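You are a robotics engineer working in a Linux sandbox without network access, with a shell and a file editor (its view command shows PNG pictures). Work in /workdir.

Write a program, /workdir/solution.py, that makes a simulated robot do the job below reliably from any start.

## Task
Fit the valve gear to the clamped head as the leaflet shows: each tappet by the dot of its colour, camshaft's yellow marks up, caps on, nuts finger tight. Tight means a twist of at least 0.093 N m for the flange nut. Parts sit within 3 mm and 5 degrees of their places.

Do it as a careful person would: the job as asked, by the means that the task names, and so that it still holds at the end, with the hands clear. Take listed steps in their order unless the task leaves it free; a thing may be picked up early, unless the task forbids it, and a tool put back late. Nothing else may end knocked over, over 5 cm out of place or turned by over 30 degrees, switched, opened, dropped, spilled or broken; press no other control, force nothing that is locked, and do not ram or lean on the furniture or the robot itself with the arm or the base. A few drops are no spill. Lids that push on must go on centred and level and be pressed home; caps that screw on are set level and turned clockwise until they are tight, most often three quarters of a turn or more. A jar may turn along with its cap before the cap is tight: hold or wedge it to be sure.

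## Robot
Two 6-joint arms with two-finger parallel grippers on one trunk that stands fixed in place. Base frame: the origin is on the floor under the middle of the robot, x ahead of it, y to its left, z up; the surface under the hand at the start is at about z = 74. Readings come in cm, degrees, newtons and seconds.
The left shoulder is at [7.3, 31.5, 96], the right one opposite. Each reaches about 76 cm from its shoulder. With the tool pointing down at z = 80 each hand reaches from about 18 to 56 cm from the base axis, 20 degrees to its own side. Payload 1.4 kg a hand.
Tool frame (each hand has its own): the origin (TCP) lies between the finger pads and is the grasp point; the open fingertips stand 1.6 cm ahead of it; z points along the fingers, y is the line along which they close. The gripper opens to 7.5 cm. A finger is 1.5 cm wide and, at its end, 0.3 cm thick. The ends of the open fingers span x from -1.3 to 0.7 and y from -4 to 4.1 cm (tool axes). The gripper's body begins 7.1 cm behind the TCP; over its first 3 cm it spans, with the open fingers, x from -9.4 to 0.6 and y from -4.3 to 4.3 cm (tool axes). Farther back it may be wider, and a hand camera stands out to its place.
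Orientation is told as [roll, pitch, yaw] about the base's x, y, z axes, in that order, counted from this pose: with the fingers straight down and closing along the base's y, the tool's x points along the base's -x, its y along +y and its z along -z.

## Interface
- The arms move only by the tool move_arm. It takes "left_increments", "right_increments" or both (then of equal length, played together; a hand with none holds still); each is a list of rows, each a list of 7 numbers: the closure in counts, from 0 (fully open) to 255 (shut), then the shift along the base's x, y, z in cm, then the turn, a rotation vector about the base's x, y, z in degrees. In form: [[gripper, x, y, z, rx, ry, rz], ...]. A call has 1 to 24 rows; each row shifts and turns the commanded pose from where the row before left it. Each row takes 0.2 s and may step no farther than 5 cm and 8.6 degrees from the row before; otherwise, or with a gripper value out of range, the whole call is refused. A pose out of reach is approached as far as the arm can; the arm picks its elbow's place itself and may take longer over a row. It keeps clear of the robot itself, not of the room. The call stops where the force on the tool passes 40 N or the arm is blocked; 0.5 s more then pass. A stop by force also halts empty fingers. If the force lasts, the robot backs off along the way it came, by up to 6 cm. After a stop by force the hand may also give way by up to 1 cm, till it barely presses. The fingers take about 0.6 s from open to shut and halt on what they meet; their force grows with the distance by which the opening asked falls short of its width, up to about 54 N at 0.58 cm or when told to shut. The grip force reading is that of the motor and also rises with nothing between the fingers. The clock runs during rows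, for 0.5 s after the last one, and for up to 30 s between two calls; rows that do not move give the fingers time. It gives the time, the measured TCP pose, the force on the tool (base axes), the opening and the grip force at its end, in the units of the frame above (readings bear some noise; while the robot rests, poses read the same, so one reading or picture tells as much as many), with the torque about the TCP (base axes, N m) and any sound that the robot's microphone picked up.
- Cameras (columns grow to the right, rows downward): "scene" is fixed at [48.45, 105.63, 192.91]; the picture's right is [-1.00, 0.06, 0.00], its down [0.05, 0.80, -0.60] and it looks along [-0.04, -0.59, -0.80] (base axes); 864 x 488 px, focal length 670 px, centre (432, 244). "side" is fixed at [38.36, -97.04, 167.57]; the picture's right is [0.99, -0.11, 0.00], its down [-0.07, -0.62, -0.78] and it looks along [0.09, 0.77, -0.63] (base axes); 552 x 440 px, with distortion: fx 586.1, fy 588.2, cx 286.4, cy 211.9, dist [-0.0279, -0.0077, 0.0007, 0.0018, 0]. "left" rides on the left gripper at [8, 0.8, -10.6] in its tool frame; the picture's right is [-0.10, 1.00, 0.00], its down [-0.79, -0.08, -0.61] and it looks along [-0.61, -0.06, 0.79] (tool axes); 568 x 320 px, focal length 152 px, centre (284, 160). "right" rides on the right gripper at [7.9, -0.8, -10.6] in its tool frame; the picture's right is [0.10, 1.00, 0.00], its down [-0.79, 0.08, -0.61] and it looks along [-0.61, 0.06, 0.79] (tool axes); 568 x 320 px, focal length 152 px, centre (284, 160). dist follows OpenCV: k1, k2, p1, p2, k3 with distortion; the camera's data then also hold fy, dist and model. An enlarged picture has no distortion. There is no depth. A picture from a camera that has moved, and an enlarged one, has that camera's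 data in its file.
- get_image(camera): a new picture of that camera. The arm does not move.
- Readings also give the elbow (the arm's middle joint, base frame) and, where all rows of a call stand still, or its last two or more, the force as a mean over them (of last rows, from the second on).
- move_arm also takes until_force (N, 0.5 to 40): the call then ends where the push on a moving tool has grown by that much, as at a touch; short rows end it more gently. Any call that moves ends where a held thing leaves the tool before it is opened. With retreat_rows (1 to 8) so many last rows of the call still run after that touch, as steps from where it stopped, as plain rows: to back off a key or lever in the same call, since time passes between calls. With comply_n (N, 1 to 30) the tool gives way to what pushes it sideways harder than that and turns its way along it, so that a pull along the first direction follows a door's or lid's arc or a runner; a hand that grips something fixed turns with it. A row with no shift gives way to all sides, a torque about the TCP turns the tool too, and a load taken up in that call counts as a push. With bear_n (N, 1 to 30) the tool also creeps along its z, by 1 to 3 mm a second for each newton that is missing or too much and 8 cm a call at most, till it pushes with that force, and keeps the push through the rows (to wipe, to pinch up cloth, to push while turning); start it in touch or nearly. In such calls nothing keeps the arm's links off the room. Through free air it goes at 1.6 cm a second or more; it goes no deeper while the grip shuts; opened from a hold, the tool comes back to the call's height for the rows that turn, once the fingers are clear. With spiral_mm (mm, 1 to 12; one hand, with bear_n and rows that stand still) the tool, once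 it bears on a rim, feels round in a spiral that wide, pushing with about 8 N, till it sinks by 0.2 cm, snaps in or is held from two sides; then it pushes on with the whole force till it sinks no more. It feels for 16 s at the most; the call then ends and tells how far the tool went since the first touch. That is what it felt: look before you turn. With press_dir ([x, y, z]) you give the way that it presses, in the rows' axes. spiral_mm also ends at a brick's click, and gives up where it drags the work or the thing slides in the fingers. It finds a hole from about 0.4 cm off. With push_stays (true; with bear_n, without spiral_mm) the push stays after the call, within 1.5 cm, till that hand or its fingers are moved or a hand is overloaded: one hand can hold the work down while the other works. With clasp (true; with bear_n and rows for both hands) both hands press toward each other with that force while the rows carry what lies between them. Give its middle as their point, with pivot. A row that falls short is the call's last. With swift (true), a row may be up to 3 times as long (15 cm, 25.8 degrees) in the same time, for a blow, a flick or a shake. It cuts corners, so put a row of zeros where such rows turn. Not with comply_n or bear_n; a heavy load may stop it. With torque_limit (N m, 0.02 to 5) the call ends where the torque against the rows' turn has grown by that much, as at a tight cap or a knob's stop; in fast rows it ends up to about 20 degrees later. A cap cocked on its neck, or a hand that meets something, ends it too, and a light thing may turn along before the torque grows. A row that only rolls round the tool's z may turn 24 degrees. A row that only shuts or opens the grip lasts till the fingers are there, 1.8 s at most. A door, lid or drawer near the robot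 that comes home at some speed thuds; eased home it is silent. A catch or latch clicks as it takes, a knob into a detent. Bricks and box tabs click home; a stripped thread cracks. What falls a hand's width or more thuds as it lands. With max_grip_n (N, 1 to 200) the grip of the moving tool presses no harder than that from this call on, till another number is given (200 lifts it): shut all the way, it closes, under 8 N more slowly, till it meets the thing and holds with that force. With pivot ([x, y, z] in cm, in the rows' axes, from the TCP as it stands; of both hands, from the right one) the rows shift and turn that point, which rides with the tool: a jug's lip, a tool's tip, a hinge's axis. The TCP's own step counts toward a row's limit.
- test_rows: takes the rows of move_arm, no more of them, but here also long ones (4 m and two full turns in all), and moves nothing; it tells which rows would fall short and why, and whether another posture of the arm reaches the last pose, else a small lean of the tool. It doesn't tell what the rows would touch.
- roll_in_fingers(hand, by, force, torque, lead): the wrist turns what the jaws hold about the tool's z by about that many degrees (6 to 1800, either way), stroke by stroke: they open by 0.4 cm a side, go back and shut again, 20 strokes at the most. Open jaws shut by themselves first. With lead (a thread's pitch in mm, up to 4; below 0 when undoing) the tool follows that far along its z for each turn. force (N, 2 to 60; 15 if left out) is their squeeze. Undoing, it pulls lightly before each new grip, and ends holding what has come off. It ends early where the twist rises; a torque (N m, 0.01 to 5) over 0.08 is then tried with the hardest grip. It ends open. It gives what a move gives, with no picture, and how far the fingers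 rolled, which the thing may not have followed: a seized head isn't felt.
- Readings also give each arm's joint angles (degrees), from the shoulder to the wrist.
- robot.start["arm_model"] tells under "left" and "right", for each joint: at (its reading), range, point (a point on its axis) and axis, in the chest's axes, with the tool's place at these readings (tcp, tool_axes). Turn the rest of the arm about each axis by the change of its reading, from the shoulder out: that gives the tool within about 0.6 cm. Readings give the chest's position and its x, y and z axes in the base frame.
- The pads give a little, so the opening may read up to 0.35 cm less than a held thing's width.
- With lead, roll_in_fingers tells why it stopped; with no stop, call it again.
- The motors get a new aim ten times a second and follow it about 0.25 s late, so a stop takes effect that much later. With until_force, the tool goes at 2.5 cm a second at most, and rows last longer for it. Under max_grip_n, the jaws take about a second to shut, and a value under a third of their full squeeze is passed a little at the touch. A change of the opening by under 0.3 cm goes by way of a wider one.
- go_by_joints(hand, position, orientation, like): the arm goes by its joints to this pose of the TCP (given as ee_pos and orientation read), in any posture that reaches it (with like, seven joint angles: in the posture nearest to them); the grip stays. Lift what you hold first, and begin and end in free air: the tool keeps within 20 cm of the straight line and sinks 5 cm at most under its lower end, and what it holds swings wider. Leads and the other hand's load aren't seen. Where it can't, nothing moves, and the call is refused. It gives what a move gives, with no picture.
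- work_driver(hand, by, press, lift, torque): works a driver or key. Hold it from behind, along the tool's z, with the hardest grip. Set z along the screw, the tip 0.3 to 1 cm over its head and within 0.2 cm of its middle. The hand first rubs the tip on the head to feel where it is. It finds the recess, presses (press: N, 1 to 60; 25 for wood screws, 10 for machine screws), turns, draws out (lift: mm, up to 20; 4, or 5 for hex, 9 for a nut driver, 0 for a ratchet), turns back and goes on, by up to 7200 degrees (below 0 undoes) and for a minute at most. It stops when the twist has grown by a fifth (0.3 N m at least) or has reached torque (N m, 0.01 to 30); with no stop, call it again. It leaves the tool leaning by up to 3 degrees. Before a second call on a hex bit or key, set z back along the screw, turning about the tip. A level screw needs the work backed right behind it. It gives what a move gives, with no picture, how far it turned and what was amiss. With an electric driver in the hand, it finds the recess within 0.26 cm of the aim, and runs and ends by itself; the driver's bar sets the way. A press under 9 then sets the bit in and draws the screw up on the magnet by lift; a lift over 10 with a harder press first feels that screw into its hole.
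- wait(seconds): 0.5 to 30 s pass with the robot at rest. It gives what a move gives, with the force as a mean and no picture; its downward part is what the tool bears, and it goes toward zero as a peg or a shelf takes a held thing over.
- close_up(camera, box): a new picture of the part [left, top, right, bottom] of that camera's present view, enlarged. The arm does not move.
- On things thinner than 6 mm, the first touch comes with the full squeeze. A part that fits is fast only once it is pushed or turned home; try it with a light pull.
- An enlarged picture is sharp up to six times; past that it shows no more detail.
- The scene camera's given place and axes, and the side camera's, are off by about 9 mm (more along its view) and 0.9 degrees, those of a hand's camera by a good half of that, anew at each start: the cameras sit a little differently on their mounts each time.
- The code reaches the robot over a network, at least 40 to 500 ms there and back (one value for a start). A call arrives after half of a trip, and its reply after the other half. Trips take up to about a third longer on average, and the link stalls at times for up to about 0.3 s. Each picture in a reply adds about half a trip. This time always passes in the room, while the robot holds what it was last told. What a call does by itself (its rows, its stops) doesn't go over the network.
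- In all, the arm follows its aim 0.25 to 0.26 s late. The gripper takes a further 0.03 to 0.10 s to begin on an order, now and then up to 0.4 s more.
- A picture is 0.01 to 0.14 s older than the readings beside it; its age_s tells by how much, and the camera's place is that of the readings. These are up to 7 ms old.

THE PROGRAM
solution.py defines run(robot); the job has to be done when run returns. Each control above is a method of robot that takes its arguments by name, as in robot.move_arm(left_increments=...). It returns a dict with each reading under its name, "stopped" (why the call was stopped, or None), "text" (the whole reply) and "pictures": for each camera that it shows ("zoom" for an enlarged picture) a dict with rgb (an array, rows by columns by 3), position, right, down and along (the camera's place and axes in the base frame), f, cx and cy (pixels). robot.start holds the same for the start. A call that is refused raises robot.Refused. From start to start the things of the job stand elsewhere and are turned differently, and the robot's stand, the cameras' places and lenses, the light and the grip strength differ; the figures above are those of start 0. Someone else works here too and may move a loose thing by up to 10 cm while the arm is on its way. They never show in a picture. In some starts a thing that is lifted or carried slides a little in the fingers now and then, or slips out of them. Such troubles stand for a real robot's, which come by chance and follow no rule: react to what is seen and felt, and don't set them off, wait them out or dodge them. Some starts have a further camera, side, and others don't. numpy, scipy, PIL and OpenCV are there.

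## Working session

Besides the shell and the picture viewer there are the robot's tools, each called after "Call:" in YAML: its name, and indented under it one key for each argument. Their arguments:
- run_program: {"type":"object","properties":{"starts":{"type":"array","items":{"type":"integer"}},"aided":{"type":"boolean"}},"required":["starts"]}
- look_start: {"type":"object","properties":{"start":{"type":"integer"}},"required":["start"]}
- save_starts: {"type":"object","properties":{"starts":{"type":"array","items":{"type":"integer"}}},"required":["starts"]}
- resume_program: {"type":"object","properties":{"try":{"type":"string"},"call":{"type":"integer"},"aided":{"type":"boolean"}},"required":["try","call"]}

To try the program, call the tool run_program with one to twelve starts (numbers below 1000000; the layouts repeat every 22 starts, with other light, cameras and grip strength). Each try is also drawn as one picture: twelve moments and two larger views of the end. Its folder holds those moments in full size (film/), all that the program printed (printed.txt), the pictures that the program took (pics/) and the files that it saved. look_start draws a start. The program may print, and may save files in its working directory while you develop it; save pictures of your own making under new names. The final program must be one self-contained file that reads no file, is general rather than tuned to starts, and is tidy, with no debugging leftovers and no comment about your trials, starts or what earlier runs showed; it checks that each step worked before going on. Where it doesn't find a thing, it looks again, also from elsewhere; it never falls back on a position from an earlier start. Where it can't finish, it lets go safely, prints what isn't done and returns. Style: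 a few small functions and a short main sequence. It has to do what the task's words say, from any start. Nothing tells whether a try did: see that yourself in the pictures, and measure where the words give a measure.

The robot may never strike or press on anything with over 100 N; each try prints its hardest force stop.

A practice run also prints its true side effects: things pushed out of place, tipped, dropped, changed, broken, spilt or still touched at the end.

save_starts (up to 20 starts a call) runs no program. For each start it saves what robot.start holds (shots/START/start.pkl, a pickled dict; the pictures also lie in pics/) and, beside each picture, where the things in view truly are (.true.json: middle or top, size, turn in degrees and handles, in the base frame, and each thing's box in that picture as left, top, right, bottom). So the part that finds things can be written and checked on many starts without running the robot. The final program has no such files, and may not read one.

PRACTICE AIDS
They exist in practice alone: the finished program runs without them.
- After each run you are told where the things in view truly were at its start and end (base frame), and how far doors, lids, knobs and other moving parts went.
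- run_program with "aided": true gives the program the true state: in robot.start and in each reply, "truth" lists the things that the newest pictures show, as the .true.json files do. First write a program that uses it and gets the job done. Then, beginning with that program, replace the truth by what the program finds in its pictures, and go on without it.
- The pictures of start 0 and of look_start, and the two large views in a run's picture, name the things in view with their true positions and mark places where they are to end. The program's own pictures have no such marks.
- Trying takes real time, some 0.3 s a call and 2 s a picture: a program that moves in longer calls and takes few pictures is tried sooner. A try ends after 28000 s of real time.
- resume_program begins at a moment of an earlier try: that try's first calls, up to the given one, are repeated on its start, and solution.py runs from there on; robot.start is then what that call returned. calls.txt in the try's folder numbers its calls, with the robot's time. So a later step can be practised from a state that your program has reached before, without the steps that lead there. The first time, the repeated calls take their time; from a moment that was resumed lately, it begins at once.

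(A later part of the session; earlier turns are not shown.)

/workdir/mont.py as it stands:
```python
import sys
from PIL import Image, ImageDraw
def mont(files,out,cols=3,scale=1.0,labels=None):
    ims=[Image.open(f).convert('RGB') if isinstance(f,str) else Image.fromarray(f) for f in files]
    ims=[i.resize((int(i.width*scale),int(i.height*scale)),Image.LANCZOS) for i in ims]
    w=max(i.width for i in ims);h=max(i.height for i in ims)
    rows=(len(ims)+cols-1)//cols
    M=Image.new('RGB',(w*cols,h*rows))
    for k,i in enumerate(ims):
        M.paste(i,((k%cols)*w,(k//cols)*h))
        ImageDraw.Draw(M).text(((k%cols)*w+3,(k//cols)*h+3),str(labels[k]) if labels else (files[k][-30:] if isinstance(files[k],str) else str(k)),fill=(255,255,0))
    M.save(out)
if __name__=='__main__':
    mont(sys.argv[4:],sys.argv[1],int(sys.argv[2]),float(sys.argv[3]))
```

```bash
cd /workdir; cat runs/030_start1/log.txt | cut -c1-220
```

```text
51 77s set up [43.    0.44 74.  ] [17.75 12.48  0.   -0.   -0.    1.91] ['s', 'b', 'b', 's', 's', 'b', 'b', 's']
51 77s SEAT black tappet at x = 0, y = -11.9
84 125s survey [('cam', -17.0, 0.0), ('sil', 13.3, 20.5), ('cap', 17.5, -29.6), ('bla', 12.3, 30.6), ('nut', -18.6, -42.3), ('nut', -18.4, -27.6), ('nut', -14.7, -33.1), ('nut', -6.0, -38.5), ('nut', -2.0, -45.8), ('nut'
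84 125s  PICK left black tappet [12.28 30.63 -0.    0.   -0.   53.72] firm lean 30 [ 0. 47. 90. 16.  2. -3.]
87 132s   measure True [ 0.4  -0.36 -0.11 -0.   -0.   -0.  ] 0.80
89 134s   measure True [ 0.04  0.01 -0.02 -0.   -0.   -0.  ] 0.84
92 139s   glide  3 [-0.07  0.07 -0.05]
94 143s   picked  2.95
94 143s  FIT 0 [-47.  55.  59.  39.  -1.   3.]
96 147s   bearings deck [-0.    0.2  -0.07]
97 147s   refit  [-0.07 -0.   -0.01  0.32 -0.12 -0.04] 0.80 0.80 open 2.95
100 153s   glide  3 [-0.    0.09  0.02]
101 153s   bearings deck [ 0.    0.01 -0.  ]
102 153s   refit  [ 0.   -0.   -0.   -0.26 -0.18 -0.01] 0.76 0.76 open 2.95
115 174s   glide  13 [-0.07  0.14 -0.3 ]
117 178s   sunk [ 0.24 -0.18  1.32 -0.47 -0.46  0.02] F [0.8 0.3 0.6]
119 180s   bearings deck [-0.08 -0.04 -0.04]
120 180s   refit  [ 0.   -0.   -0.01 -0.05  0.06  0.02] 0.74 0.74 open 2.95
125 189s   glide  5 [-0.04  0.08 -0.06]
127 193s   sunk [ 0.04 -0.21  0.93 -0.34 -0.18 -0.16] F [-1.3  0.6 -0.6]
127 193s   let go at [  0.04 -12.11   7.33  -0.34  -0.18  -0.16] 2.95 [0.01, 0.05, -0.01]
133 202s   bearings deck [0.02 0.   0.01]
141 215s   glide  8 [-0.04  0.05 -0.06]
145 222s   felt 0.08
146 222s   bearings deck [-0.04 -0.04 -0.08]
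147 222s   seen [ 0.    0.    0.01  0.27  0.34 -0.26] 0.78
147 222s   fitted 
147 222s DONE black tappet at x = 0, y = -11.9 real 176 cpu 19
147 222s SEAT black tappet at x = 0, y = -6.7
147 222s  PICK left black tappet [  -6.43   44.93   -0.      0.      0.   -159.45] firm lean 20 [ 22.  31. 116.  29.  19. -67.]
151 232s   measure True [-0.42 -0.13 -0.18 -0.    0.   -0.  ] 0.79
153 234s   measure True [-0.01 -0.   -0.02 -0.    0.    0.  ] 0.83
157 241s   glide  4 [ 0.07  0.03 -0.04]
159 245s   picked  2.97
159 245s  FIT 0 [-43.  57.  53.  53.   1.  -3.]
162 252s   bearings deck [ 0.02  0.12 -0.03]
163 252s   refit  [-0.03  0.   -0.01 -0.01 -0.09  0.02] 0.82 0.83 open 2.97
165 256s   glide  2 [-0.05  0.12  0.01]
166 256s   bearings deck [ 0.17  0.08 -0.05]
167 256s   refit  [ 0.01  0.   -0.01 -0.02 -0.06  0.03] 0.78 0.78 open 2.97
169 260s   glide  2 [-0.04 -0.    0.02]
171 265s   sunk [ 0.02 -0.22  1.09 -0.53  0.06  0.18] F [ 0.6 -0.3 -0.2]
171 265s   let go at [ 0.21 -6.76  7.49 -0.5  -0.27 70.18] 2.97 [0.03, 0.05, -0.01]
177 273s   bearings deck [ 0.07  0.   -0.01]
181 280s   glide  4 [-0.02 -0.01 -0.03]
185 288s   felt 0.05
186 288s   bearings deck [-0.06 -0.03  0.  ]
187 288s   seen [-0.01 -0.01  0.04  0.59  0.23 70.28] 0.78
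187 288s   fitted 
187 288s DONE black tappet at x = 0, y = -6.7 real 222 cpu 21
187 288s SEAT black tappet at x = 0, y = 6.7
187 288s  PICK left black tappet [ -5.85  29.67  -0.    -0.    -0.   171.85] firm lean 10 [ -1.  30. 119.  26.  -0.   7.]
190 296s   measure True [-0.35 -0.24 -0.14  0.    0.    0.  ] 0.79
192 298s   measure True [-0.05 -0.   -0.01  0.    0.   -0.  ] 0.84
196 305s   glide  4 [0.03 0.03 0.  ]
198 308s   picked  2.95
198 308s  FIT 0 [-31.  47.  72.  55.   0.  -1.]
200 312s   bearings deck [ 0.06  0.02 -0.02]
201 312s   refit  [ 0.02 -0.   -0.02  0.4  -0.38  0.01] 0.81 0.81 open 2.95
205 320s   glide  4 [-0.05 -0.03  0.03]
206 320s   bearings deck [-0.02  0.02 -0.03]
207 320s   refit  [ 0.01  0.   -0.02  0.01  0.08  0.  ] 0.80 0.80 open 2.95
210 325s   glide  3 [-0.03  0.02  0.02]
212 330s   sunk [-0.15 -0.02  0.58  0.13  0.43  0.13] F [ 0.1 -0.4 -0.1]
212 330s   let go at [  0.14   6.64   6.98  -0.52   0.32 150.13] 2.95 [-0.01, 0.04, 0.0]
218 338s   bearings deck [ 0.05  0.08 -0.  ]
222 345s   glide  4 [-0.04  0.11 -0.1 ]
226 352s   felt 0.07
227 352s   bearings deck [-0.08 -0.14 -0.04]
228 352s   seen [ -0.03   0.02   0.05   0.83   0.08 150.14] 0.81
228 352s   fitted 
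228 352s DONE black tappet at x = 0, y = 6.7 real 261 cpu 23
228 352s SEAT black tappet at x = 0, y = 11.9
228 352s  PICK left black tappet [   1.87   24.95   -0.      0.     -0.   -179.83] firm lean 10 [  3.  45.  96.  43.  -9. -86.]
232 362s   measure True [-0.44  0.06  0.    0.    0.   -0.  ] 0.74
234 364s   measure True [-0.02 -0.09 -0.01  0.    0.    0.  ] 0.80
240 374s   glide  6 [-0.04 -0.08 -0.08]
242 378s   picked  2.95
242 378s  FIT 0 [-16.  42.  84.  58. -10. -85.]
244 382s   bearings deck [-0.01  0.23 -0.09]
245 382s   refit  [ 0.07 -0.01  0.02 -0.41  0.1   0.  ] 0.75 0.75 open 2.95
248 387s   glide  3 [-0.02 -0.08  0.03]
249 387s   bearings deck [-0.02 -0.05 -0.  ]
250 387s   refit  [-0.   -0.    0.    0.06  0.06  0.01] 0.72 0.72 open 2.95
257 399s   glide  7 [ 0.01  0.08 -0.1 ]
259 404s   sunk [-0.01 -0.02  1.27  0.05 -0.08  0.15] F [-0.2  1.5  2.6]
261 406s   bearings deck [ 0.03 -0.04  0.01]
262 406s   refit  [ 0.01  0.   -0.03  0.16  0.13 -0.  ] 0.73 0.56 open 2.95
264 410s   glide  2 [-0.   -0.01  0.02]
266 414s   sunk [-0.01 -0.03  1.29 -0.23  0.3   0.16] F [0.5 0.7 2.5]
268 416s   bearings deck [-0.03 -0.13 -0.03]
269 416s   refit  [-0.   -0.    0.01 -0.25  0.01 -0.  ] 0.74 0.75 open 2.95
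272 422s   glide  3 [0.05 0.   0.05]
274 426s   sunk [ 0.08  0.01  0.54 -0.11  0.01  0.04] F [1.1 0.1 0.2]
274 426s   let go at [ -0.08  11.92   6.94  -0.05  -0.16 160.04] 2.95 [-0.03, 0.01, 0.01]
280 435s   bearings deck [0.08 0.03 0.01]
284 442s   glide  4 [0.04 0.01 0.04]
288 450s   felt 0.06
289 450s   bearings deck [-0.03 -0.12 -0.01]
290 450s   seen [ -0.02  -0.05   0.05   0.43   0.61 160.05] 0.72
290 450s   fitted 
290 450s DONE black tappet at x = 0, y = 11.9 real 325 cpu 26
290 450s SEAT silver tappet at x = 0, y = -16
290 450s  PICK left silver tappet [   3.76   35.94    0.      0.     -0.   -174.47] firm lean 35 [ 15.  38. 108.  18. -29.  55.]
293 458s   measure True [-0.44 -0.18 -0.05  0.    0.    0.  ] 0.70
295 460s   measure True [-0.03 -0.05  0.03  0.    0.    0.  ] 0.73
299 466s   glide  4 [-0.02 -0.    0.02]
301 470s   picked  2.95
301 470s  FIT 0 [-49.  60.  51.  37.  -6.  10.]
303 476s   bearings deck [ 0.12  0.11 -0.04]
304 476s   refit  [-0.02 -0.01 -0.05 -0.09 -0.35 -0.03] 0.65 0.64 open 2.95
309 485s   glide  5 [ 0.05 -0.06 -0.07]
310 485s   bearings deck [-0.02 -0.03 -0.05]
311 485s   refit  [ 0.02 -0.   -0.02  0.22  0.05 -0.09] 0.63 0.63 open 2.95
324 506s   glide  13 [-0.07 -0.03 -0.02]
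326 510s   sunk [-0.1   0.11  0.9   0.53  0.56 -0.12] F [ 0.3 -0.5  0. ]
326 510s   let go at [  0.08 -16.13   7.3   -0.75   0.86 169.87] 2.95 [0.03, 0.02, 0.02]
332 518s   bearings deck [-0.1  -0.12 -0.01]
342 534s   glide  10 [-0.06  0.18  0.03]
346 542s   felt -0.01
347 542s   bearings deck [ 0.22  0.15 -0.02]
348 542s   seen [  0.02  -0.01   0.03   0.35   0.08 169.87] 0.79
348 542s   fitted 
348 542s DONE silver tappet at x = 0, y = -16 real 384 cpu 29
348 542s SEAT silver tappet at x = 0, y = -2.6
348 542s  PICK left silver tappet [13.29 20.53  0.   -0.   -0.   51.7 ] firm lean 20 [-10.  61.  62.  42.  -2.   8.]
351 549s   measure True [ 0.33  0.02  0.01 -0.   -0.    0.  ] 0.74
353 552s   measure True [-0.01 -0.02 -0.02 -0.   -0.   -0.  ] 0.75
357 558s   glide  4 [0.02 0.02 0.02]
359 562s   picked  2.97
359 562s  FIT 0 [-39.  54.  59.  59. -15.  51.]
361 567s   bearings deck [ 0.05  0.09 -0.03]
362 567s   refit  [-0.01 -0.   -0.   -0.07 -0.56  0.03] 0.77 0.76 open 2.97
366 574s   glide  4 [-0.06  0.03 -0.11]
367 574s   bearings NONE [ 0.06  0.02 -0.04]
368 574s   refit  [-0.02 -0.    0.03  0.08 -0.43  0.01] 0.75 0.75 open 2.97
377 589s   glide  9 [-0.04 -0.01  0.03]
379 593s   sunk [ 0.07 -0.19  0.66 -0.39 -0.57  0.05] F [ 1.2 -1.9  2.6]
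379 593s   let go at [ -0.    -2.8    7.06  -0.48  -0.5  -19.95] 2.97 [0.13, 0.18, 0.0]
385 602s   bearings deck [ 0.02 -0.01 -0.02]
391 612s   glide  6 [-0.16  0.07  0.03]
395 619s   felt 0.09
396 619s   bearings deck [-0.07 -0.08 -0.04]
397 619s   seen [ -0.    -0.02   0.    -0.75  -1.01 -19.95] 0.66
397 619s   fitted 
397 619s DONE silver tappet at x = 0, y = -2.6 real 436 cpu 31
397 619s SEAT silver tappet at x = 0, y = 2.6
397 619s  PICK left silver tappet [-11.68  34.28   0.    -0.     0.   167.9 ] firm lean 5 [  1.  31. 120.  38.   4.  34.]
400 627s   measure True [-0.05 -0.27 -0.05  0.    0.   -0.  ] 0.66
402 629s   measure True [-0.04 -0.   -0.07  0.    0.   -0.  ] 0.68
406 636s   glide  4 [ 0.05  0.05 -0.01]
408 640s   picked  2.95
408 640s  FIT 0 [-29.  49.  69.  64.  -5. -98.]
410 645s   bearings deck [-0.01  0.08 -0.03]
411 645s   refit  [-0.02 -0.   -0.03  0.36 -0.04  0.02] 0.82 0.81 open 2.95
419 658s   glide  8 [ 0.01  0.02 -0.11]
420 658s   bearings deck [-0.05 -0.17  0.01]
421 658s   refit  [ 0.    0.   -0.01 -0.41 -0.2  -0.01] 0.79 0.79 open 2.95
423 662s   glide  2 [-0.03 -0.04 -0.09]
425 667s   sunk [-0.06 -0.04  0.46  0.05  0.04  0.06] F [1.1 0.6 0.3]
425 667s   let go at [ -0.04   2.66   6.86   0.07  -0.01 -89.94] 2.95 [0.04, 0.02, 0.02]
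431 675s   bearings deck [ 0.11  0.11 -0.01]
440 690s   glide  9 [ 0.04  0.01 -0.04]
444 697s   felt 0.07
445 697s   bearings deck [-0.09 -0.13 -0.04]
446 697s   seen [ -0.02   0.01   0.     0.06  -0.11 -89.95] 0.67
446 697s   fitted 
446 697s DONE silver tappet at x = 0, y = 2.6 real 484 cpu 33
446 697s SEAT silver tappet at x = 0, y = 16
446 697s  PICK left silver tappet [-16.67  26.46   0.     0.     0.   160.02] firm lean 10 [  4.  25. 133.  34.  -7. -45.]
450 704s   measure True [-0.2  -0.18 -0.07 -0.    0.    0.  ] 0.63
452 706s   measure True [ 0.01 -0.07 -0.07 -0.    0.    0.  ] 0.63
456 713s   glide  4 [-0.09  0.03 -0.05]
458 717s !! stopped in row 8 (left hand): the held thing left the tool; the commanded pose is now the measured one ['stopped in row 8 (left hand): the held thing left the tool; the commanded pose is now the measured one'
458 717s   picked RAISED 0.0
458 717s ## silver tappet at x = 0, y = 16: it slipped
461 722s survey [('cam', -17.0, 0.0), ('cap', 17.5, -29.6), ('nut', -18.6, -42.3), ('nut', -18.4, -27.6), ('nut', -14.7, -33.1), ('nut', -6.0, -38.5), ('nut', -2.0, -45.8), ('nut', -6.2, -31.2), ('cap', 1.5, -35.9), ('ca
461 722s  PICK left silver tappet [-16.52  26.67  -0.     0.    -0.   108.63] firm lean 15 [  4.  31. 125.  41.  -8. -33.]
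464 728s trace error ^^^^^^^^^^^^^^^^^^^^^^^^^^^^^^^^^^^^^^^^^^^^^^^^^^^^^^^^^^^^^^^^^^^^^^^^^^^^^^^^^^^^^^^^^^^^^^^^^^^^^^^^^^^^^^^^^^^^^^^^^^^^^^^^^^^^^^^^^^^^^^^^^^^^^^^^^^^^^^^^^^^^^^^^^^^^^^^^^^^^^^^^^^^^^^^^^^^^^^
_pickle.PicklingError: Can't pickle <class '<run_path>.Shape'>: import of module '<run_path>' failed

466 731s   measure True [ 0.01 -0.03 -0.04 -0.    0.    0.  ] 0.64
473 742s   glide  7 [ 0.   -0.04 -0.03]
475 746s   picked  2.97
475 746s  FIT 0 [-32.  42.  86.  59.  16.  78.]
478 753s   bearings NONE [ 0.1   0.01 -0.01]
479 753s   refit  [ 0.04 -0.01 -0.05 -0.1  -0.04  0.01] 0.81 0.48 open 2.97
487 767s   glide  8 [ 0.03 -0.07  0.02]
488 767s   bearings NONE [0.07 0.01 0.01]
489 767s   refit  [ 0.01  0.   -0.01  0.2   0.12  0.03] 0.83 0.55 open 2.97
499 783s   glide  10 [0.03 0.02 0.03]
501 788s   sunk [-0.03 -0.08  0.67 -0.08  0.15 -0.05] F [0.1 0.7 0.2]
501 788s   let go at [ -0.08  15.96   7.07  -0.03   0.18 -40.05] 2.97 [0.02, 0.05, 0.0]
507 796s   bearings deck [ 0.07 -0.16  0.03]
512 805s   glide  5 [-0.01  0.05 -0.09]
516 812s   felt -0.03
517 812s   bearings deck [0.05 0.04 0.03]
518 812s   seen [ -0.     0.01  -0.13   0.4    0.33 -40.05] 0.71
518 812s   fitted 
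518 812s DONE silver tappet at x = 0, y = 16 real 570 cpu 37
518 812s SEAT camshaft at x = 0, y = 0
518 812s  PICK right camshaft [-17.02   0.01   3.96  -0.26   1.34   0.15] firm lean 20 [ 70.  34. 108.  23. -16. -23.]
524 826s   measure True [ 0.02  0.12 -0.19  0.46 -2.15 -0.18] 0.74
526 829s   measure True [ 0.11 -0.12  0.07 -0.11  0.75  0.03] 0.81
530 836s   glide  4 [-0.04 -0.05 -0.06]
532 840s   picked  3.14
532 840s  FIT 0 [ 50.  43.  76.  41. -12. -43.]
534 844s   bearings NONE [-0.02  0.14 -0.02]
535 844s trace error ^^^^^^^^^^^^^^^^^^^^^^^^^^^^^^^^^^^^^^^^^^^^^^^^^^^^^^^^^^^^^^^^^^^^^^^^^^^^^^^^^^^^^^^^^^^^^^^^^^^^^^^^^^^^^^^^^^^^^^^^^^^^^^^^^^^^^^^^^^^^^^^^^^^^^^^^^^^^^^^^^^^^^^^^^^^^^^^^^^^^^^^^^^^^^^^^^^^^^^
_pickle.PicklingError: Can't pickle <class '<run_path>.Shape'>: import of module '<run_path>' failed

538 850s   glide  3 [-0.21  0.07 -0.  ]
539 850s   bearings NONE [-0.    0.1   0.01]
539 850s   refit RAISED [-0. -0.  0.  0.  0. -0.]  open 3.28
539 850s   fitted RAISED
539 850s ## camshaft at x = 0, y = 0: it slipped
540 852s  PUT [-17.     0.     3.95   0.    30.     0.  ]
549 870s   glide  7 [-0.08 -0.14 -0.01]
551 875s   let go at [-17.03  -0.11   5.02  -0.19  30.09  -0.22] 3.29 [-0.1, -0.04, 0.07]
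554 880s   put 
554 880s  PICK right camshaft [-17.05  -0.17   3.95   0.    30.     0.  ] firm lean 17 [ 56.  35. 102.  32.  16. -32.]
558 883s trace error ^^^^^^^^^^^^^^^^^^^^^^^^^^^^^^^^^^^^^^^^^^^^^^^^^^^^^^^^^^^^^^^^^^^^^^^^^^^^^^^^^^^^^^^^^^^^^^^^^^^^^^^^^^^^^^^^^^^^^^^^^^^^^^^^^^^^^^^^^^^^^^^^^^^^^^^^^^^^^^^^^^^^^^^^^^^^^^^^^^^^^^^^^^^^^^^^^^^^^^
_pickle.PicklingError: Can't pickle <class '<run_path>.Shape'>: import of module '<run_path>' failed

558 883s   picked RAISED 4.59
558 883s ## camshaft at x = 0, y = 0: it wasn't where it had been seen
586 969s survey [('cap', 17.5, -29.6), ('nut', -18.6, -42.3), ('nut', -18.4, -27.6), ('nut', -14.7, -33.1), ('nut', -6.0, -38.5), ('nut', -2.0, -45.8), ('nut', -6.2, -31.2), ('cap', 1.5, -35.9), ('cap', 7.8, -44.3)] miss
586 969s ## camshaft at x = 0, y = 0: none was found
612 1051s survey [('cap', 17.5, -29.6), ('nut', -18.6, -42.3), ('nut', -18.4, -27.6), ('nut', -14.7, -33.1), ('nut', -6.0, -38.5), ('nut', -2.0, -45.8), ('nut', -6.2, -31.2), ('cap', 1.5, -35.9), ('cap', 7.8, -44.3)] mis
612 1051s ## camshaft at x = 0, y = 0: none was found
638 1134s survey [('cap', 17.5, -29.6), ('nut', -18.6, -42.3), ('nut', -18.4, -27.6), ('nut', -14.7, -33.1), ('nut', -6.0, -38.5), ('nut', -2.0, -45.8), ('nut', -6.2, -31.2), ('cap', 1.5, -35.9), ('cap', 7.8, -44.3)] mis
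638 1134s ## camshaft at x = 0, y = 0: none was found
664 1216s survey [('cap', 17.5, -29.6), ('nut', -18.6, -42.3), ('nut', -18.4, -27.6), ('nut', -14.7, -33.1), ('nut', -6.0, -38.5), ('nut', -2.0, -45.8), ('nut', -6.2, -31.2), ('cap', 1.5, -35.9), ('cap', 7.8, -44.3)] mis
664 1216s ## camshaft at x = 0, y = 0: none was found
690 1299s survey [('cap', 17.5, -29.6), ('nut', -18.6, -42.3), ('nut', -18.4, -27.6), ('nut', -14.7, -33.1), ('nut', -6.0, -38.5), ('nut', -2.0, -45.8), ('nut', -6.2, -31.2), ('cap', 1.5, -35.9), ('cap', 7.8, -44.3)] mis
690 1299s ## camshaft at x = 0, y = 0: none was found
716 1381s survey [('cap', 17.5, -29.6), ('nut', -18.6, -42.3), ('nut', -18.4, -27.6), ('nut', -14.7, -33.1), ('nut', -6.0, -38.5), ('nut', -2.0, -45.8), ('nut', -6.2, -31.2), ('cap', 1.5, -35.9), ('cap', 7.8, -44.3)] mis
716 1381s ## camshaft at x = 0, y = 0: none was found
742 1462s survey [('cap', 17.5, -29.6), ('nut', -18.6, -42.3), ('nut', -18.4, -27.6), ('nut', -14.7, -33.1), ('nut', -6.0, -38.5), ('nut', -2.0, -45.8), ('nut', -6.2, -31.2), ('cap', 1.5, -35.9), ('cap', 7.8, -44.3)] mis
742 1462s ## camshaft at x = 0, y = 0: none was found
768 1544s survey [('cap', 17.5, -29.6), ('nut', -18.6, -42.3), ('nut', -18.4, -27.6), ('nut', -14.7, -33.1), ('nut', -6.0, -38.5), ('nut', -2.0, -45.8), ('nut', -6.2, -31.2), ('cap', 1.5, -35.9), ('cap', 7.8, -44.3)] mis
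768 1544s ## camshaft at x = 0, y = 0: none was found
794 1625s survey [('cap', 17.5, -29.6), ('nut', -18.6, -42.3), ('nut', -18.4, -27.6), ('nut', -14.7, -33.1), ('nut', -6.0, -38.5), ('nut', -2.0, -45.8), ('nut', -6.2, -31.2), ('cap', 1.5, -35.9), ('cap', 7.8, -44.3)] mis
794 1625s ## camshaft at x = 0, y = 0: none was found
820 1705s survey [('cap', 17.5, -29.6), ('nut', -18.6, -42.3), ('nut', -18.4, -27.6), ('nut', -14.7, -33.1), ('nut', -6.0, -38.5), ('nut', -2.0, -45.8), ('nut', -6.2, -31.2), ('cap', 1.5, -35.9), ('cap', 7.8, -44.3)] mis
820 1705s ## camshaft at x = 0, y = 0: none was found
820 1705s FAILED camshaft at x = 0, y = 0 real 1135 cpu 162
821 1711s ## Not done: camshaft at x = 0, y = 0; cap at x = 0, y = 0; cap at x = 0, y = -19.5; cap at x = 0, y = 19.5; nut at x = 2.7, y = 0; nut at x = -2.7, y = 0; nut at x = 2.7, y = -19.5; nut at x = -2.7, y = -19.5;
821 1711s end real 1139 cpu 162
```

View /workdir/runs/030_start1/film.png

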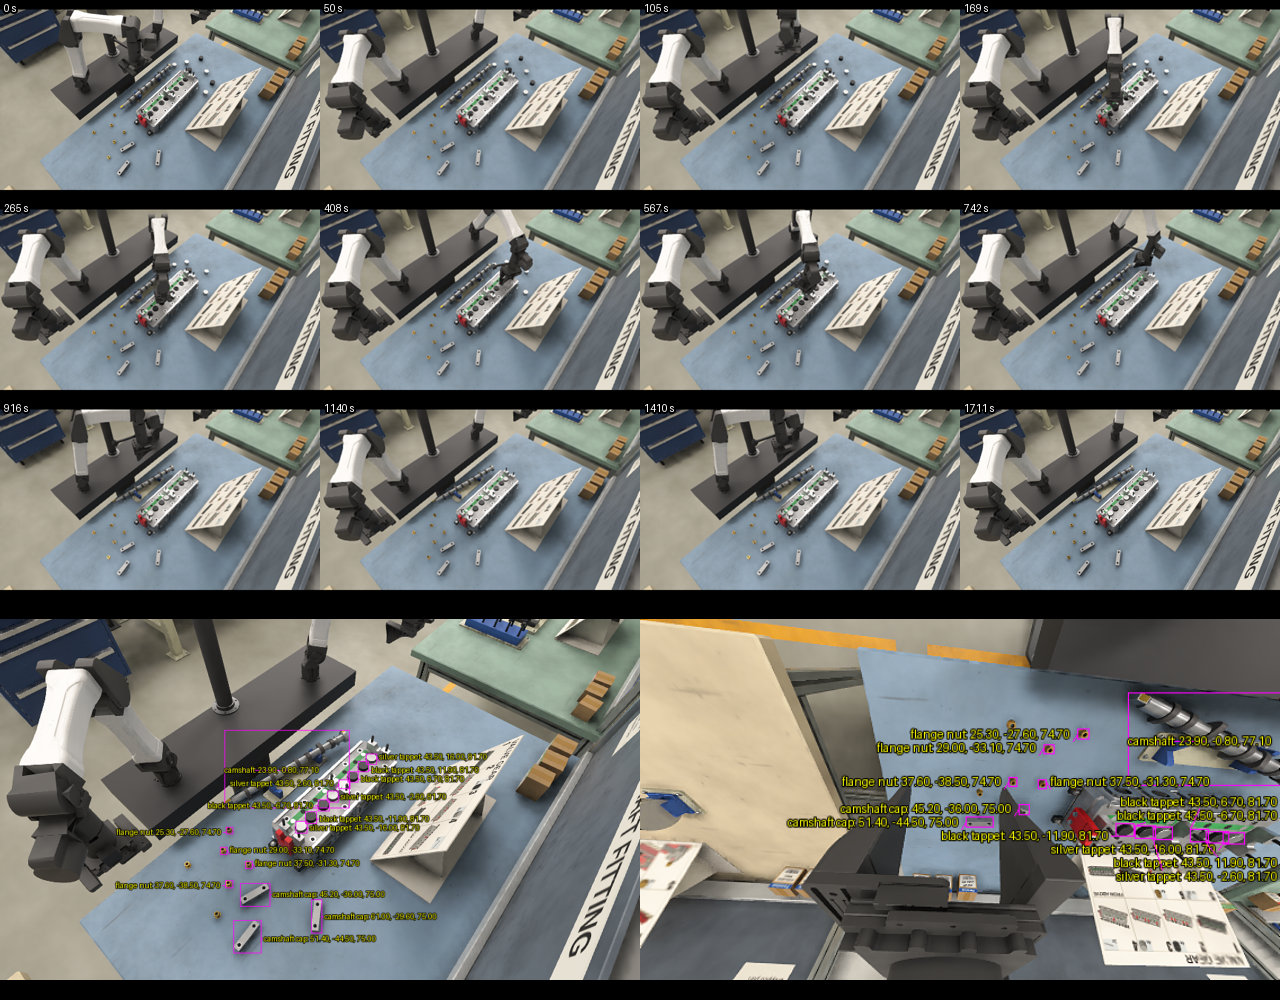

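```bash
cd /workdir; ls runs/030_start1/keep | tail -12; ls runs/030_start1/pics | tail -5;  ls runs/030_start1/pics | wc -l; sed -n 530,556p runs/030_start1/calls.txt | cut -c1-200; python3 mont.py tmp/m.png 2 1.0 runs/030_start1/keep/0526* runs/030_start1/keep/0535*.jpg runs/030_start1/keep/0558*.jpg
```

```text
0464_measure.jpg
0464_measure.pkl
0466_measure.jpg
0479_refit.jpg
0489_refit.jpg
0518_seen.jpg
0524_measure.jpg
0526_measure.jpg
0535_refit.jpg
0535_refit.pkl
0558_measure.jpg
0558_measure.pkl
878_zoom.png
882_zoom.json
882_zoom.png
886_zoom.json
886_zoom.png
442
530 835.9 s move_arm
531 837.5 s move_arm
532 839.9 s move_arm
533 844.1 s move_arm
534 844.3 s close_up
535 844.7 s close_up
536 846.9 s move_arm
537 848.5 s move_arm
538 850.0 s move_arm
539 850.2 s close_up
540 852.5 s move_arm
541 858.4 s move_arm
542 858.6 s close_up
543 860.8 s move_arm
544 862.6 s move_arm
545 864.1 s move_arm
546 865.7 s move_arm
547 867.2 s move_arm
548 868.7 s move_arm
549 870.3 s move_arm
550 872.8 s move_arm
551 874.6 s move_arm
552 876.1 s move_arm
553 878.1 s move_arm
554 880.4 s move_arm
555 881.4 s move_arm
556 883.4 s move_arm
```

View /workdir/tmp/m.png

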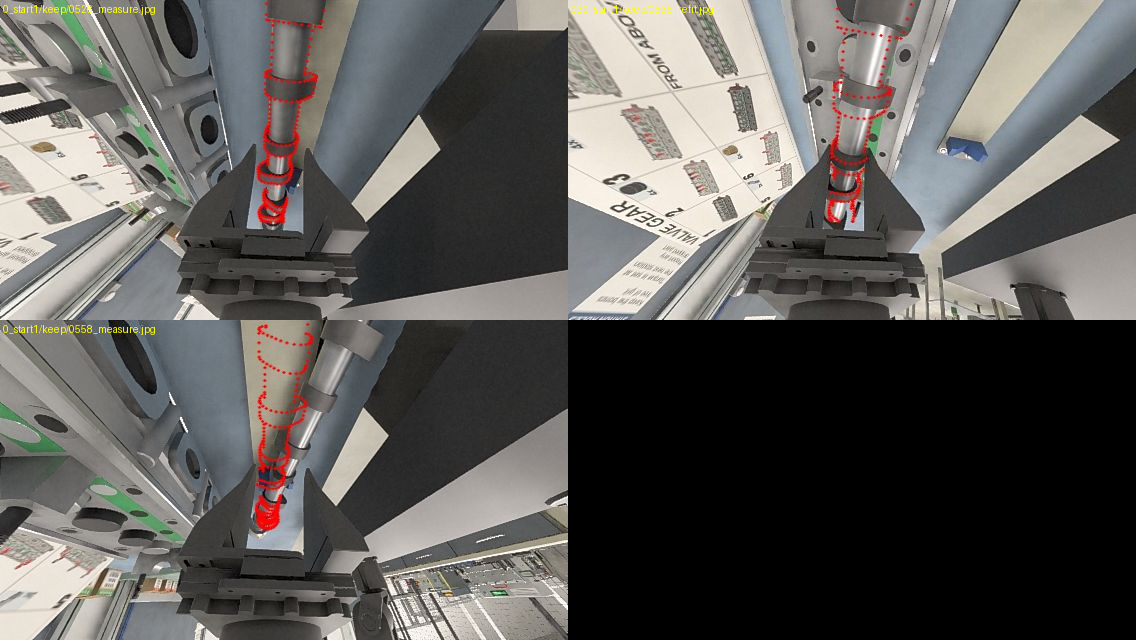

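```bash
cd /workdir; ls runs/030_start1/pics/*.png | awk -F/ '{print $4}' | tr '\n' ' ' | cut -c1-3000; sed -n 520,530p runs/030_start1/calls.txt; cat runs/030_start1/printed.txt | cut -c1-200 | head -20
```

```text
000_left.png 000_right.png 000_scene.png 000_side.png 004_zoom.png 005_zoom.png 006_zoom.png 007_zoom.png 009_zoom.png 011_zoom.png 014_zoom.png 018_zoom.png 022_zoom.png 026_zoom.png 030_zoom.png 034_zoom.png 035_zoom.png 037_zoom.png 039_zoom.png 041_zoom.png 047_zoom.png 050_zoom.png 054_zoom.png 058_zoom.png 062_zoom.png 063_zoom.png 066_zoom.png 067_zoom.png 068_zoom.png 069_zoom.png 070_zoom.png 071_zoom.png 073_zoom.png 074_zoom.png 075_zoom.png 076_zoom.png 077_zoom.png 078_zoom.png 080_zoom.png 081_zoom.png 082_zoom.png 083_zoom.png 084_zoom.png 085_zoom.png 086_zoom.png 087_zoom.png 088_zoom.png 092_zoom.png 097_zoom.png 102_zoom.png 106_zoom.png 108_zoom.png 117_zoom.png 118_zoom.png 123_zoom.png 124_zoom.png 144_zoom.png 145_zoom.png 160_zoom.png 174_zoom.png 175_zoom.png 180_zoom.png 182_zoom.png 193_zoom.png 194_zoom.png 197_zoom.png 198_zoom.png 209_zoom.png 219_zoom.png 220_zoom.png 224_zoom.png 226_zoom.png 235_zoom.png 236_zoom.png 241_zoom.png 242_zoom.png 254_zoom.png 264_zoom.png 265_zoom.png 269_zoom.png 271_zoom.png 282_zoom.png 283_zoom.png 288_zoom.png 289_zoom.png 300_zoom.png 301_zoom.png 308_zoom.png 309_zoom.png 321_zoom.png 330_zoom.png 331_zoom.png 335_zoom.png 337_zoom.png 345_zoom.png 346_zoom.png 353_zoom.png 354_zoom.png 376_zoom.png 392_zoom.png 393_zoom.png 396_zoom.png 398_zoom.png 406_zoom.png 408_zoom.png 413_zoom.png 414_zoom.png 432_zoom.png 443_zoom.png 444_zoom.png 447_zoom.png 449_zoom.png 458_zoom.png 459_zoom.png 468_zoom.png 469_zoom.png 480_zoom.png 494_zoom.png 495_zoom.png 499_zoom.png 500_zoom.png 502_zoom.png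 511_zoom.png 514_zoom.png 516_zoom.png 529_zoom.png 530_zoom.png 539_zoom.png 540_zoom.png 559_zoom.png 569_zoom.png 570_zoom.png 576_zoom.png 577_zoom.png 579_zoom.png 587_zoom.png 588_zoom.png 592_zoom.png 595_zoom.png 611_zoom.png 612_zoom.png 616_zoom.png 617_zoom.png 620_zoom.png 625_zoom.png 629_zoom.png 633_zoom.png 637_zoom.png 642_zoom.png 644_zoom.png 645_zoom.png 648_zoom.png 652_zoom.png 656_zoom.png 661_zoom.png 665_zoom.png 669_zoom.png 671_zoom.png 672_zoom.png 675_zoom.png 680_zoom.png 684_zoom.png 688_zoom.png 692_zoom.png 696_zoom.png 699_zoom.png 700_zoom.png 703_zoom.png 707_zoom.png 711_zoom.png 715_zoom.png 720_zoom.png 724_zoom.png 726_zoom.png 727_zoom.png 730_zoom.png 734_zoom.png 738_zoom.png 743_zoom.png 747_zoom.png 751_zoom.png 753_zoom.png 754_zoom.png 757_zoom.png 761_zoom.png 766_zoom.png 770_zoom.png 774_zoom.png 778_zoom.png 780_zoom.png 781_zoom.png 784_zoom.png 789_zoom.png 793_zoom.png 797_zoom.png 801_zoom.png 805_zoom.png 807_zoom.png 808_zoom.png 811_zoom.png 816_zoom.png 820_zoom.png 824_zoom.png 828_zoom.png 832_zoom.png 834_zoom.png 835_zoom.png 838_zoom.png 843_zoom.png 847_zoom.png 851_zoom.png 855_zoom.png 859_zoom.png 861_zoom.png 862_zoom.png 865_zoom.png 870_zoom.png 874_zoom.png 878_zoom.png 882_zoom.png 886_zoom.png 
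520 819.4 s move_arm
521 825.0 s move_arm
522 826.2 s move_arm
523 826.4 s close_up
524 826.9 s close_up
525 829.1 s move_arm
526 829.3 s close_up
527 831.3 s move_arm
528 832.8 s move_arm
529 834.4 s move_arm
530 835.9 s move_arm
458 silver tappet at x = 0, y = 16: it slipped
539 camshaft at x = 0, y = 0: it slipped
558 camshaft at x = 0, y = 0: it wasn't where it had been seen
586 camshaft at x = 0, y = 0: none was found
612 camshaft at x = 0, y = 0: none was found
638 camshaft at x = 0, y = 0: none was found
664 camshaft at x = 0, y = 0: none was found
690 camshaft at x = 0, y = 0: none was found
716 camshaft at x = 0, y = 0: none was found
742 camshaft at x = 0, y = 0: none was found
768 camshaft at x = 0, y = 0: none was found
794 camshaft at x = 0, y = 0: none was found
820 camshaft at x = 0, y = 0: none was found
821 Not done: camshaft at x = 0, y = 0; cap at x = 0, y = 0; cap at x = 0, y = -19.5; cap at x = 0, y = 19.5; nut at x = 2.7, y = 0; nut at x = -2.7, y = 0; nut at x = 2.7, y = -19.5; nut at x = -2.7,
```

```bash
cd /workdir; P=runs/030_start1/pics; python3 mont.py tmp/m.png 2 1.2 $P/587_zoom.png $P/588_zoom.png $P/592_zoom.png $P/595_zoom.png
```

```text
(no output)
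```

View /workdir/tmp/m.png

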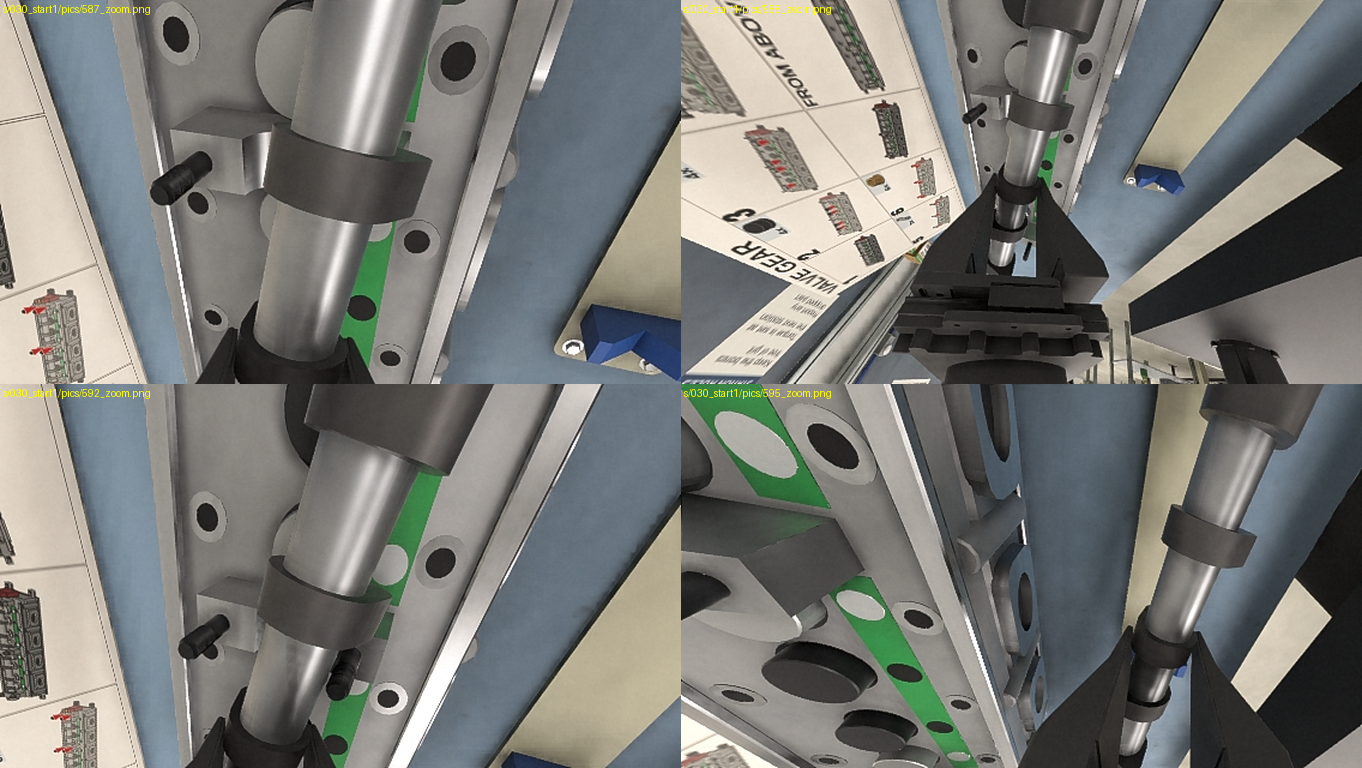

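```bash
cd /workdir; grep -v -e '^\^' -e _pickle -e '^$' runs/030_start3/log.txt | cut -c1-200 | awk '($1>=150 && $1<=200) || ($1>=340 && $1<=640)' | grep -v -e 'bearings deck' | head -120
```

```text
150 206s   sunk [ 0.08  0.03  1.5   0.03 -0.52  0.21] F [ 1.2 -0.5  4.8]
153 208s   refit  [-0.04  0.    0.04  0.34 -1.15  0.01] 0.73 0.42 open 2.98
155 211s   glide  2 [ 0.01  0.02 -0.03]
157 216s   sunk [ 0.12  0.03  1.59 -0.1  -0.39  0.11] F [ 2.1 -1.   5.1]
160 218s   refit  [-0.01 -0.    0.01 -0.12  0.18  0.02] 0.72 0.73 open 2.98
163 223s   glide  3 [-0.05  0.03  0.06]
165 227s   sunk [ 0.25  0.01  1.6  -0.1  -0.29  0.13] F [1.9 0.2 6.8]
168 229s   refit  [-0.   -0.    0.01 -0.31 -0.2   0.02] 0.73 0.73 open 2.98
171 234s   glide  3 [0.02 0.03 0.04]
173 239s   sunk [-0.12 -0.03  1.54 -0.08 -0.08  0.22] F [0.8 0.1 6.4]
176 241s   refit  [-0.    0.    0.    0.48  0.1   0.01] 0.69 0.52 open 2.98
178 244s   glide  2 [-0.02 -0.02  0.03]
180 249s   sunk [-0.05 -0.05  1.62 -0.14  0.06 -0.19] F [0.2 1.  5. ]
183 250s   refit  [-0.01  0.    0.01  0.09  0.06 -0.  ] 0.70 0.71 open 2.98
186 255s   glide  3 [0.06 0.03 0.06]
188 260s   sunk [ 0.05 -0.01  1.47  0.01 -0.06  0.02] F [-0.6 -0.4  6.1]
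189 262s   fitted RAISED
189 262s ## black tappet at x = 0, y = -6.7: it wouldn't go in
190 264s  PUT [-20. -37.   0.   0.   0. -80.]
196 277s   glide  5 [ 0.    0.09 -0.05]
198 280s   let go at [-19.96 -36.97  -0.07  -0.12  -0.16 -80.11] 2.98 [0.04, 0.02, 0.02]
349 504s   glide  4 [-0.05  0.04  0.05]
353 511s   felt -0.17
355 511s   seen [-0.01 -0.02  0.02  0.66  0.17 90.07] 0.76
355 511s   fitted 
355 511s DONE black tappet at x = 0, y = 11.9 real 384 cpu 32
355 511s SEAT silver tappet at x = 0, y = -16
355 511s  PICK right silver tappet [-21.27  34.96   0.     0.    -0.   103.42] firm lean 5 [60. 51. 82. 50.  6. 79.]
361 527s trace error ^^^^^^^^^^^^^^^^^^^^^^^^^^^^^^^^^^^^^^^^^^^^^^^^^^^^^^^^^^^^^^^^^^^^^^^^^^^^^^^^^^^^^^^^^^^^^^^^^^^^^^^^^^^^^^^^^^^^^^^^^^^^^^^^^^^^^^^^^^^^^^^^^^^^^^^^^^^^^^^^^^^^^^^^^^^^^^^^^^^
361 527s   picked RAISED 4.48
361 527s ## silver tappet at x = 0, y = -16: it wasn't where it had been seen
365 536s survey [('cam', -16.9, 0.1), ('cap', 3.7, -47.9), ('cap', 9.9, -32.0), ('cap', 19.1, -20.1), ('sil', 3.3, 34.3), ('nut', -23.3, -34.3), ('nut', -8.8, -26.4), ('nut', -10.8, -34.8), ('nut', -1
365 536s  PICK right silver tappet [ -16.11   28.65    0.      0.      0.   -149.37] firm lean 5 [ 59.  44.  92.  41.   4. -38.]
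368 544s   measure True [ 0.03 -0.16 -0.03 -0.    0.    0.  ] 0.61
370 546s   measure True [-0.02 -0.    0.05 -0.    0.   -0.  ] 0.69
373 550s   glide  3 [0.02 0.01 0.05]
375 554s   picked  2.94
375 554s  FIT 0 [-13.  33.  95.  53.   5. -90.]
377 559s   bearings NONE [ 0.1  -0.06  0.03]
378 559s   refit  [ 0.03  0.01 -0.01  0.12 -0.77 -0.01] 0.81 0.81 open 2.94
381 564s   glide  3 [0.05 0.04 0.04]
381 564s   bearings NONE [0. 0. 0.]
382 564s   refit  [ 0.01 -0.   -0.   -0.15  0.03  0.01] 0.80 0.80 open 2.94
390 576s   glide  8 [-0.03 -0.04  0.03]
392 580s   sunk [ 0.06 -0.1   0.44 -0.24  0.08  0.13] F [ 0.4  0.7 -0.6]
392 580s   let go at [  -0.08  -15.91    6.84    0.08    0.36 -169.87] 2.94 [-0.02, 0.03, 0.03]
402 594s   glide  4 [ 0.01 -0.04 -0.  ]
406 601s   felt 0.05
407 601s   bearings NONE [ 0.05 -0.02  0.  ]
408 601s   seen [   0.      0.03   -0.06    0.04    0.2  -169.96] 0.73
408 601s   fitted 
408 601s DONE silver tappet at x = 0, y = -16 real 440 cpu 35
408 601s SEAT silver tappet at x = 0, y = -2.6
408 601s  PICK right silver tappet [  3.34  34.26   0.     0.     0.   144.95] firm lean 15 [  51.   74.   39.   62.  -13. -111.]
411 608s trace error ^^^^^^^^^^^^^^^^^^^^^^^^^^^^^^^^^^^^^^^^^^^^^^^^^^^^^^^^^^^^^^^^^^^^^^^^^^^^^^^^^^^^^^^^^^^^^^^^^^^^^^^^^^^^^^^^^^^^^^^^^^^^^^^^^^^^^^^^^^^^^^^^^^^^^^^^^^^^^^^^^^^^^^^^^^^^^^^^^^^
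413 610s   measure True [ 0.01  0.   -0.04  0.   -0.   -0.  ] 0.68
414 612s   glide RAISED 1 [0.06 0.2  1.63]
414 612s   picked RAISED 4.45
414 612s ## silver tappet at x = 0, y = -2.6: something was in the hand's way
415 614s  PICK right silver tappet [  3.23  34.53   0.08   0.     0.   144.95] firm lean 20 [  53.   72.   45.   57.  -18. -110.]
418 618s trace error ^^^^^^^^^^^^^^^^^^^^^^^^^^^^^^^^^^^^^^^^^^^^^^^^^^^^^^^^^^^^^^^^^^^^^^^^^^^^^^^^^^^^^^^^^^^^^^^^^^^^^^^^^^^^^^^^^^^^^^^^^^^^^^^^^^^^^^^^^^^^^^^^^^^^^^^^^^^^^^^^^^^^^^^^^^^^^^^^^^^
420 619s   measure True [-0.04  0.01 -0.03 -0.   -0.    0.  ] 0.60
423 624s   glide  3 [-0.07 -0.04 -0.04]
425 628s   picked  2.98
425 628s  FIT 0 [-12.  32. 105.  45.  20.  91.]
429 638s   refit  [-0.03 -0.   -0.13  0.15  0.32  0.01] 0.64 0.68 open 2.98
433 645s   glide  4 [-0.01 -0.01 -0.02]
435 645s   refit  [ 0.02 -0.01 -0.04  0.36 -0.09  0.05] 0.66 0.67 open 2.98
437 648s   glide  2 [-0.02  0.    0.07]
439 653s   sunk [ 0.   -0.05  0.61 -0.01 -0.24 -0.35] F [-0.2  1.1  0.3]
439 653s   let go at [  -0.04   -2.58    7.01   -0.26   -0.13 -120.35] 2.94 [0.01, 0.02, 0.0]
450 669s   glide  5 [-0.07  0.06  0.03]
454 676s   felt 0.04
456 676s   seen [   0.     -0.03   -0.06    0.2     0.48 -120.35] 0.63
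456 676s   fitted 
456 676s DONE silver tappet at x = 0, y = -2.6 real 489 cpu 39
456 676s SEAT silver tappet at x = 0, y = 2.6
456 676s  PICK right silver tappet [ -23.3    14.62    0.      0.     -0.   -161.24] firm lean 0 [ 50.  23. 131.  27.   1.  24.]
460 685s trace error ^^^^^^^^^^^^^^^^^^^^^^^^^^^^^^^^^^^^^^^^^^^^^^^^^^^^^^^^^^^^^^^^^^^^^^^^^^^^^^^^^^^^^^^^^^^^^^^^^^^^^^^^^^^^^^^^^^^^^^^^^^^^^^^^^^^^^^^^^^^^^^^^^^^^^^^^^^^^^^^^^^^^^^^^^^^^^^^^^^^
460 685s   picked RAISED 4.45
460 685s ## silver tappet at x = 0, y = 2.6: it wasn't where it had been seen
593 938s survey [('cam', -16.9, 0.1), ('sil', 10.8, 16.0), ('cap', 10.0, -31.9), ('cap', 3.7, -47.8), ('cap', 19.1, -20.0), ('nut', -23.1, -34.4), ('nut', -15.7, -42.9), ('nut', -10.8, -34.9), ('nut',
593 938s  PICK right silver tappet [10.79 15.98  0.   -0.   -0.   95.39] firm lean 15 [23. 66. 50. 51. -4. 20.]
598 950s   measure True [ 0.37  0.48 -0.    0.   -0.   -0.  ] 0.82
601 955s   measure False [0. 0. 0. 0. 0. 0.] 
603 957s   measure False [0. 0. 0. 0. 0. 0.] 
608 964s   glide  5 [-0.07 -0.06 -0.01]
610 968s   picked  2.98
610 968s  FIT 0 [ 10.  31.  98.  50.  15. -76.]
613 972s   refit  [-0.22  0.01 -0.17 -0.34 -0.56 -0.  ] 0.81 0.81 open 2.98
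617 979s   glide  4 [ 0.01 -0.1  -0.01]
618 979s   bearings NONE [ 0.08 -0.03  0.02]
619 979s   refit  [-0.01 -0.    0.01 -0.17 -0.25  0.02] 0.80 0.80 open 2.98
624 987s   glide  5 [-0.03  0.07  0.05]
626 991s   sunk [ 0.06 -0.12  0.66 -0.37 -0.13 -0.14] F [-0.4  0.8  0. ]
626 991s   let go at [ -0.06   2.72   7.06   0.2   -0.58 179.85] 2.98 [0.0, 0.06, -0.01]
639 1010s   glide  7 [0.05 0.01 0.08]
```

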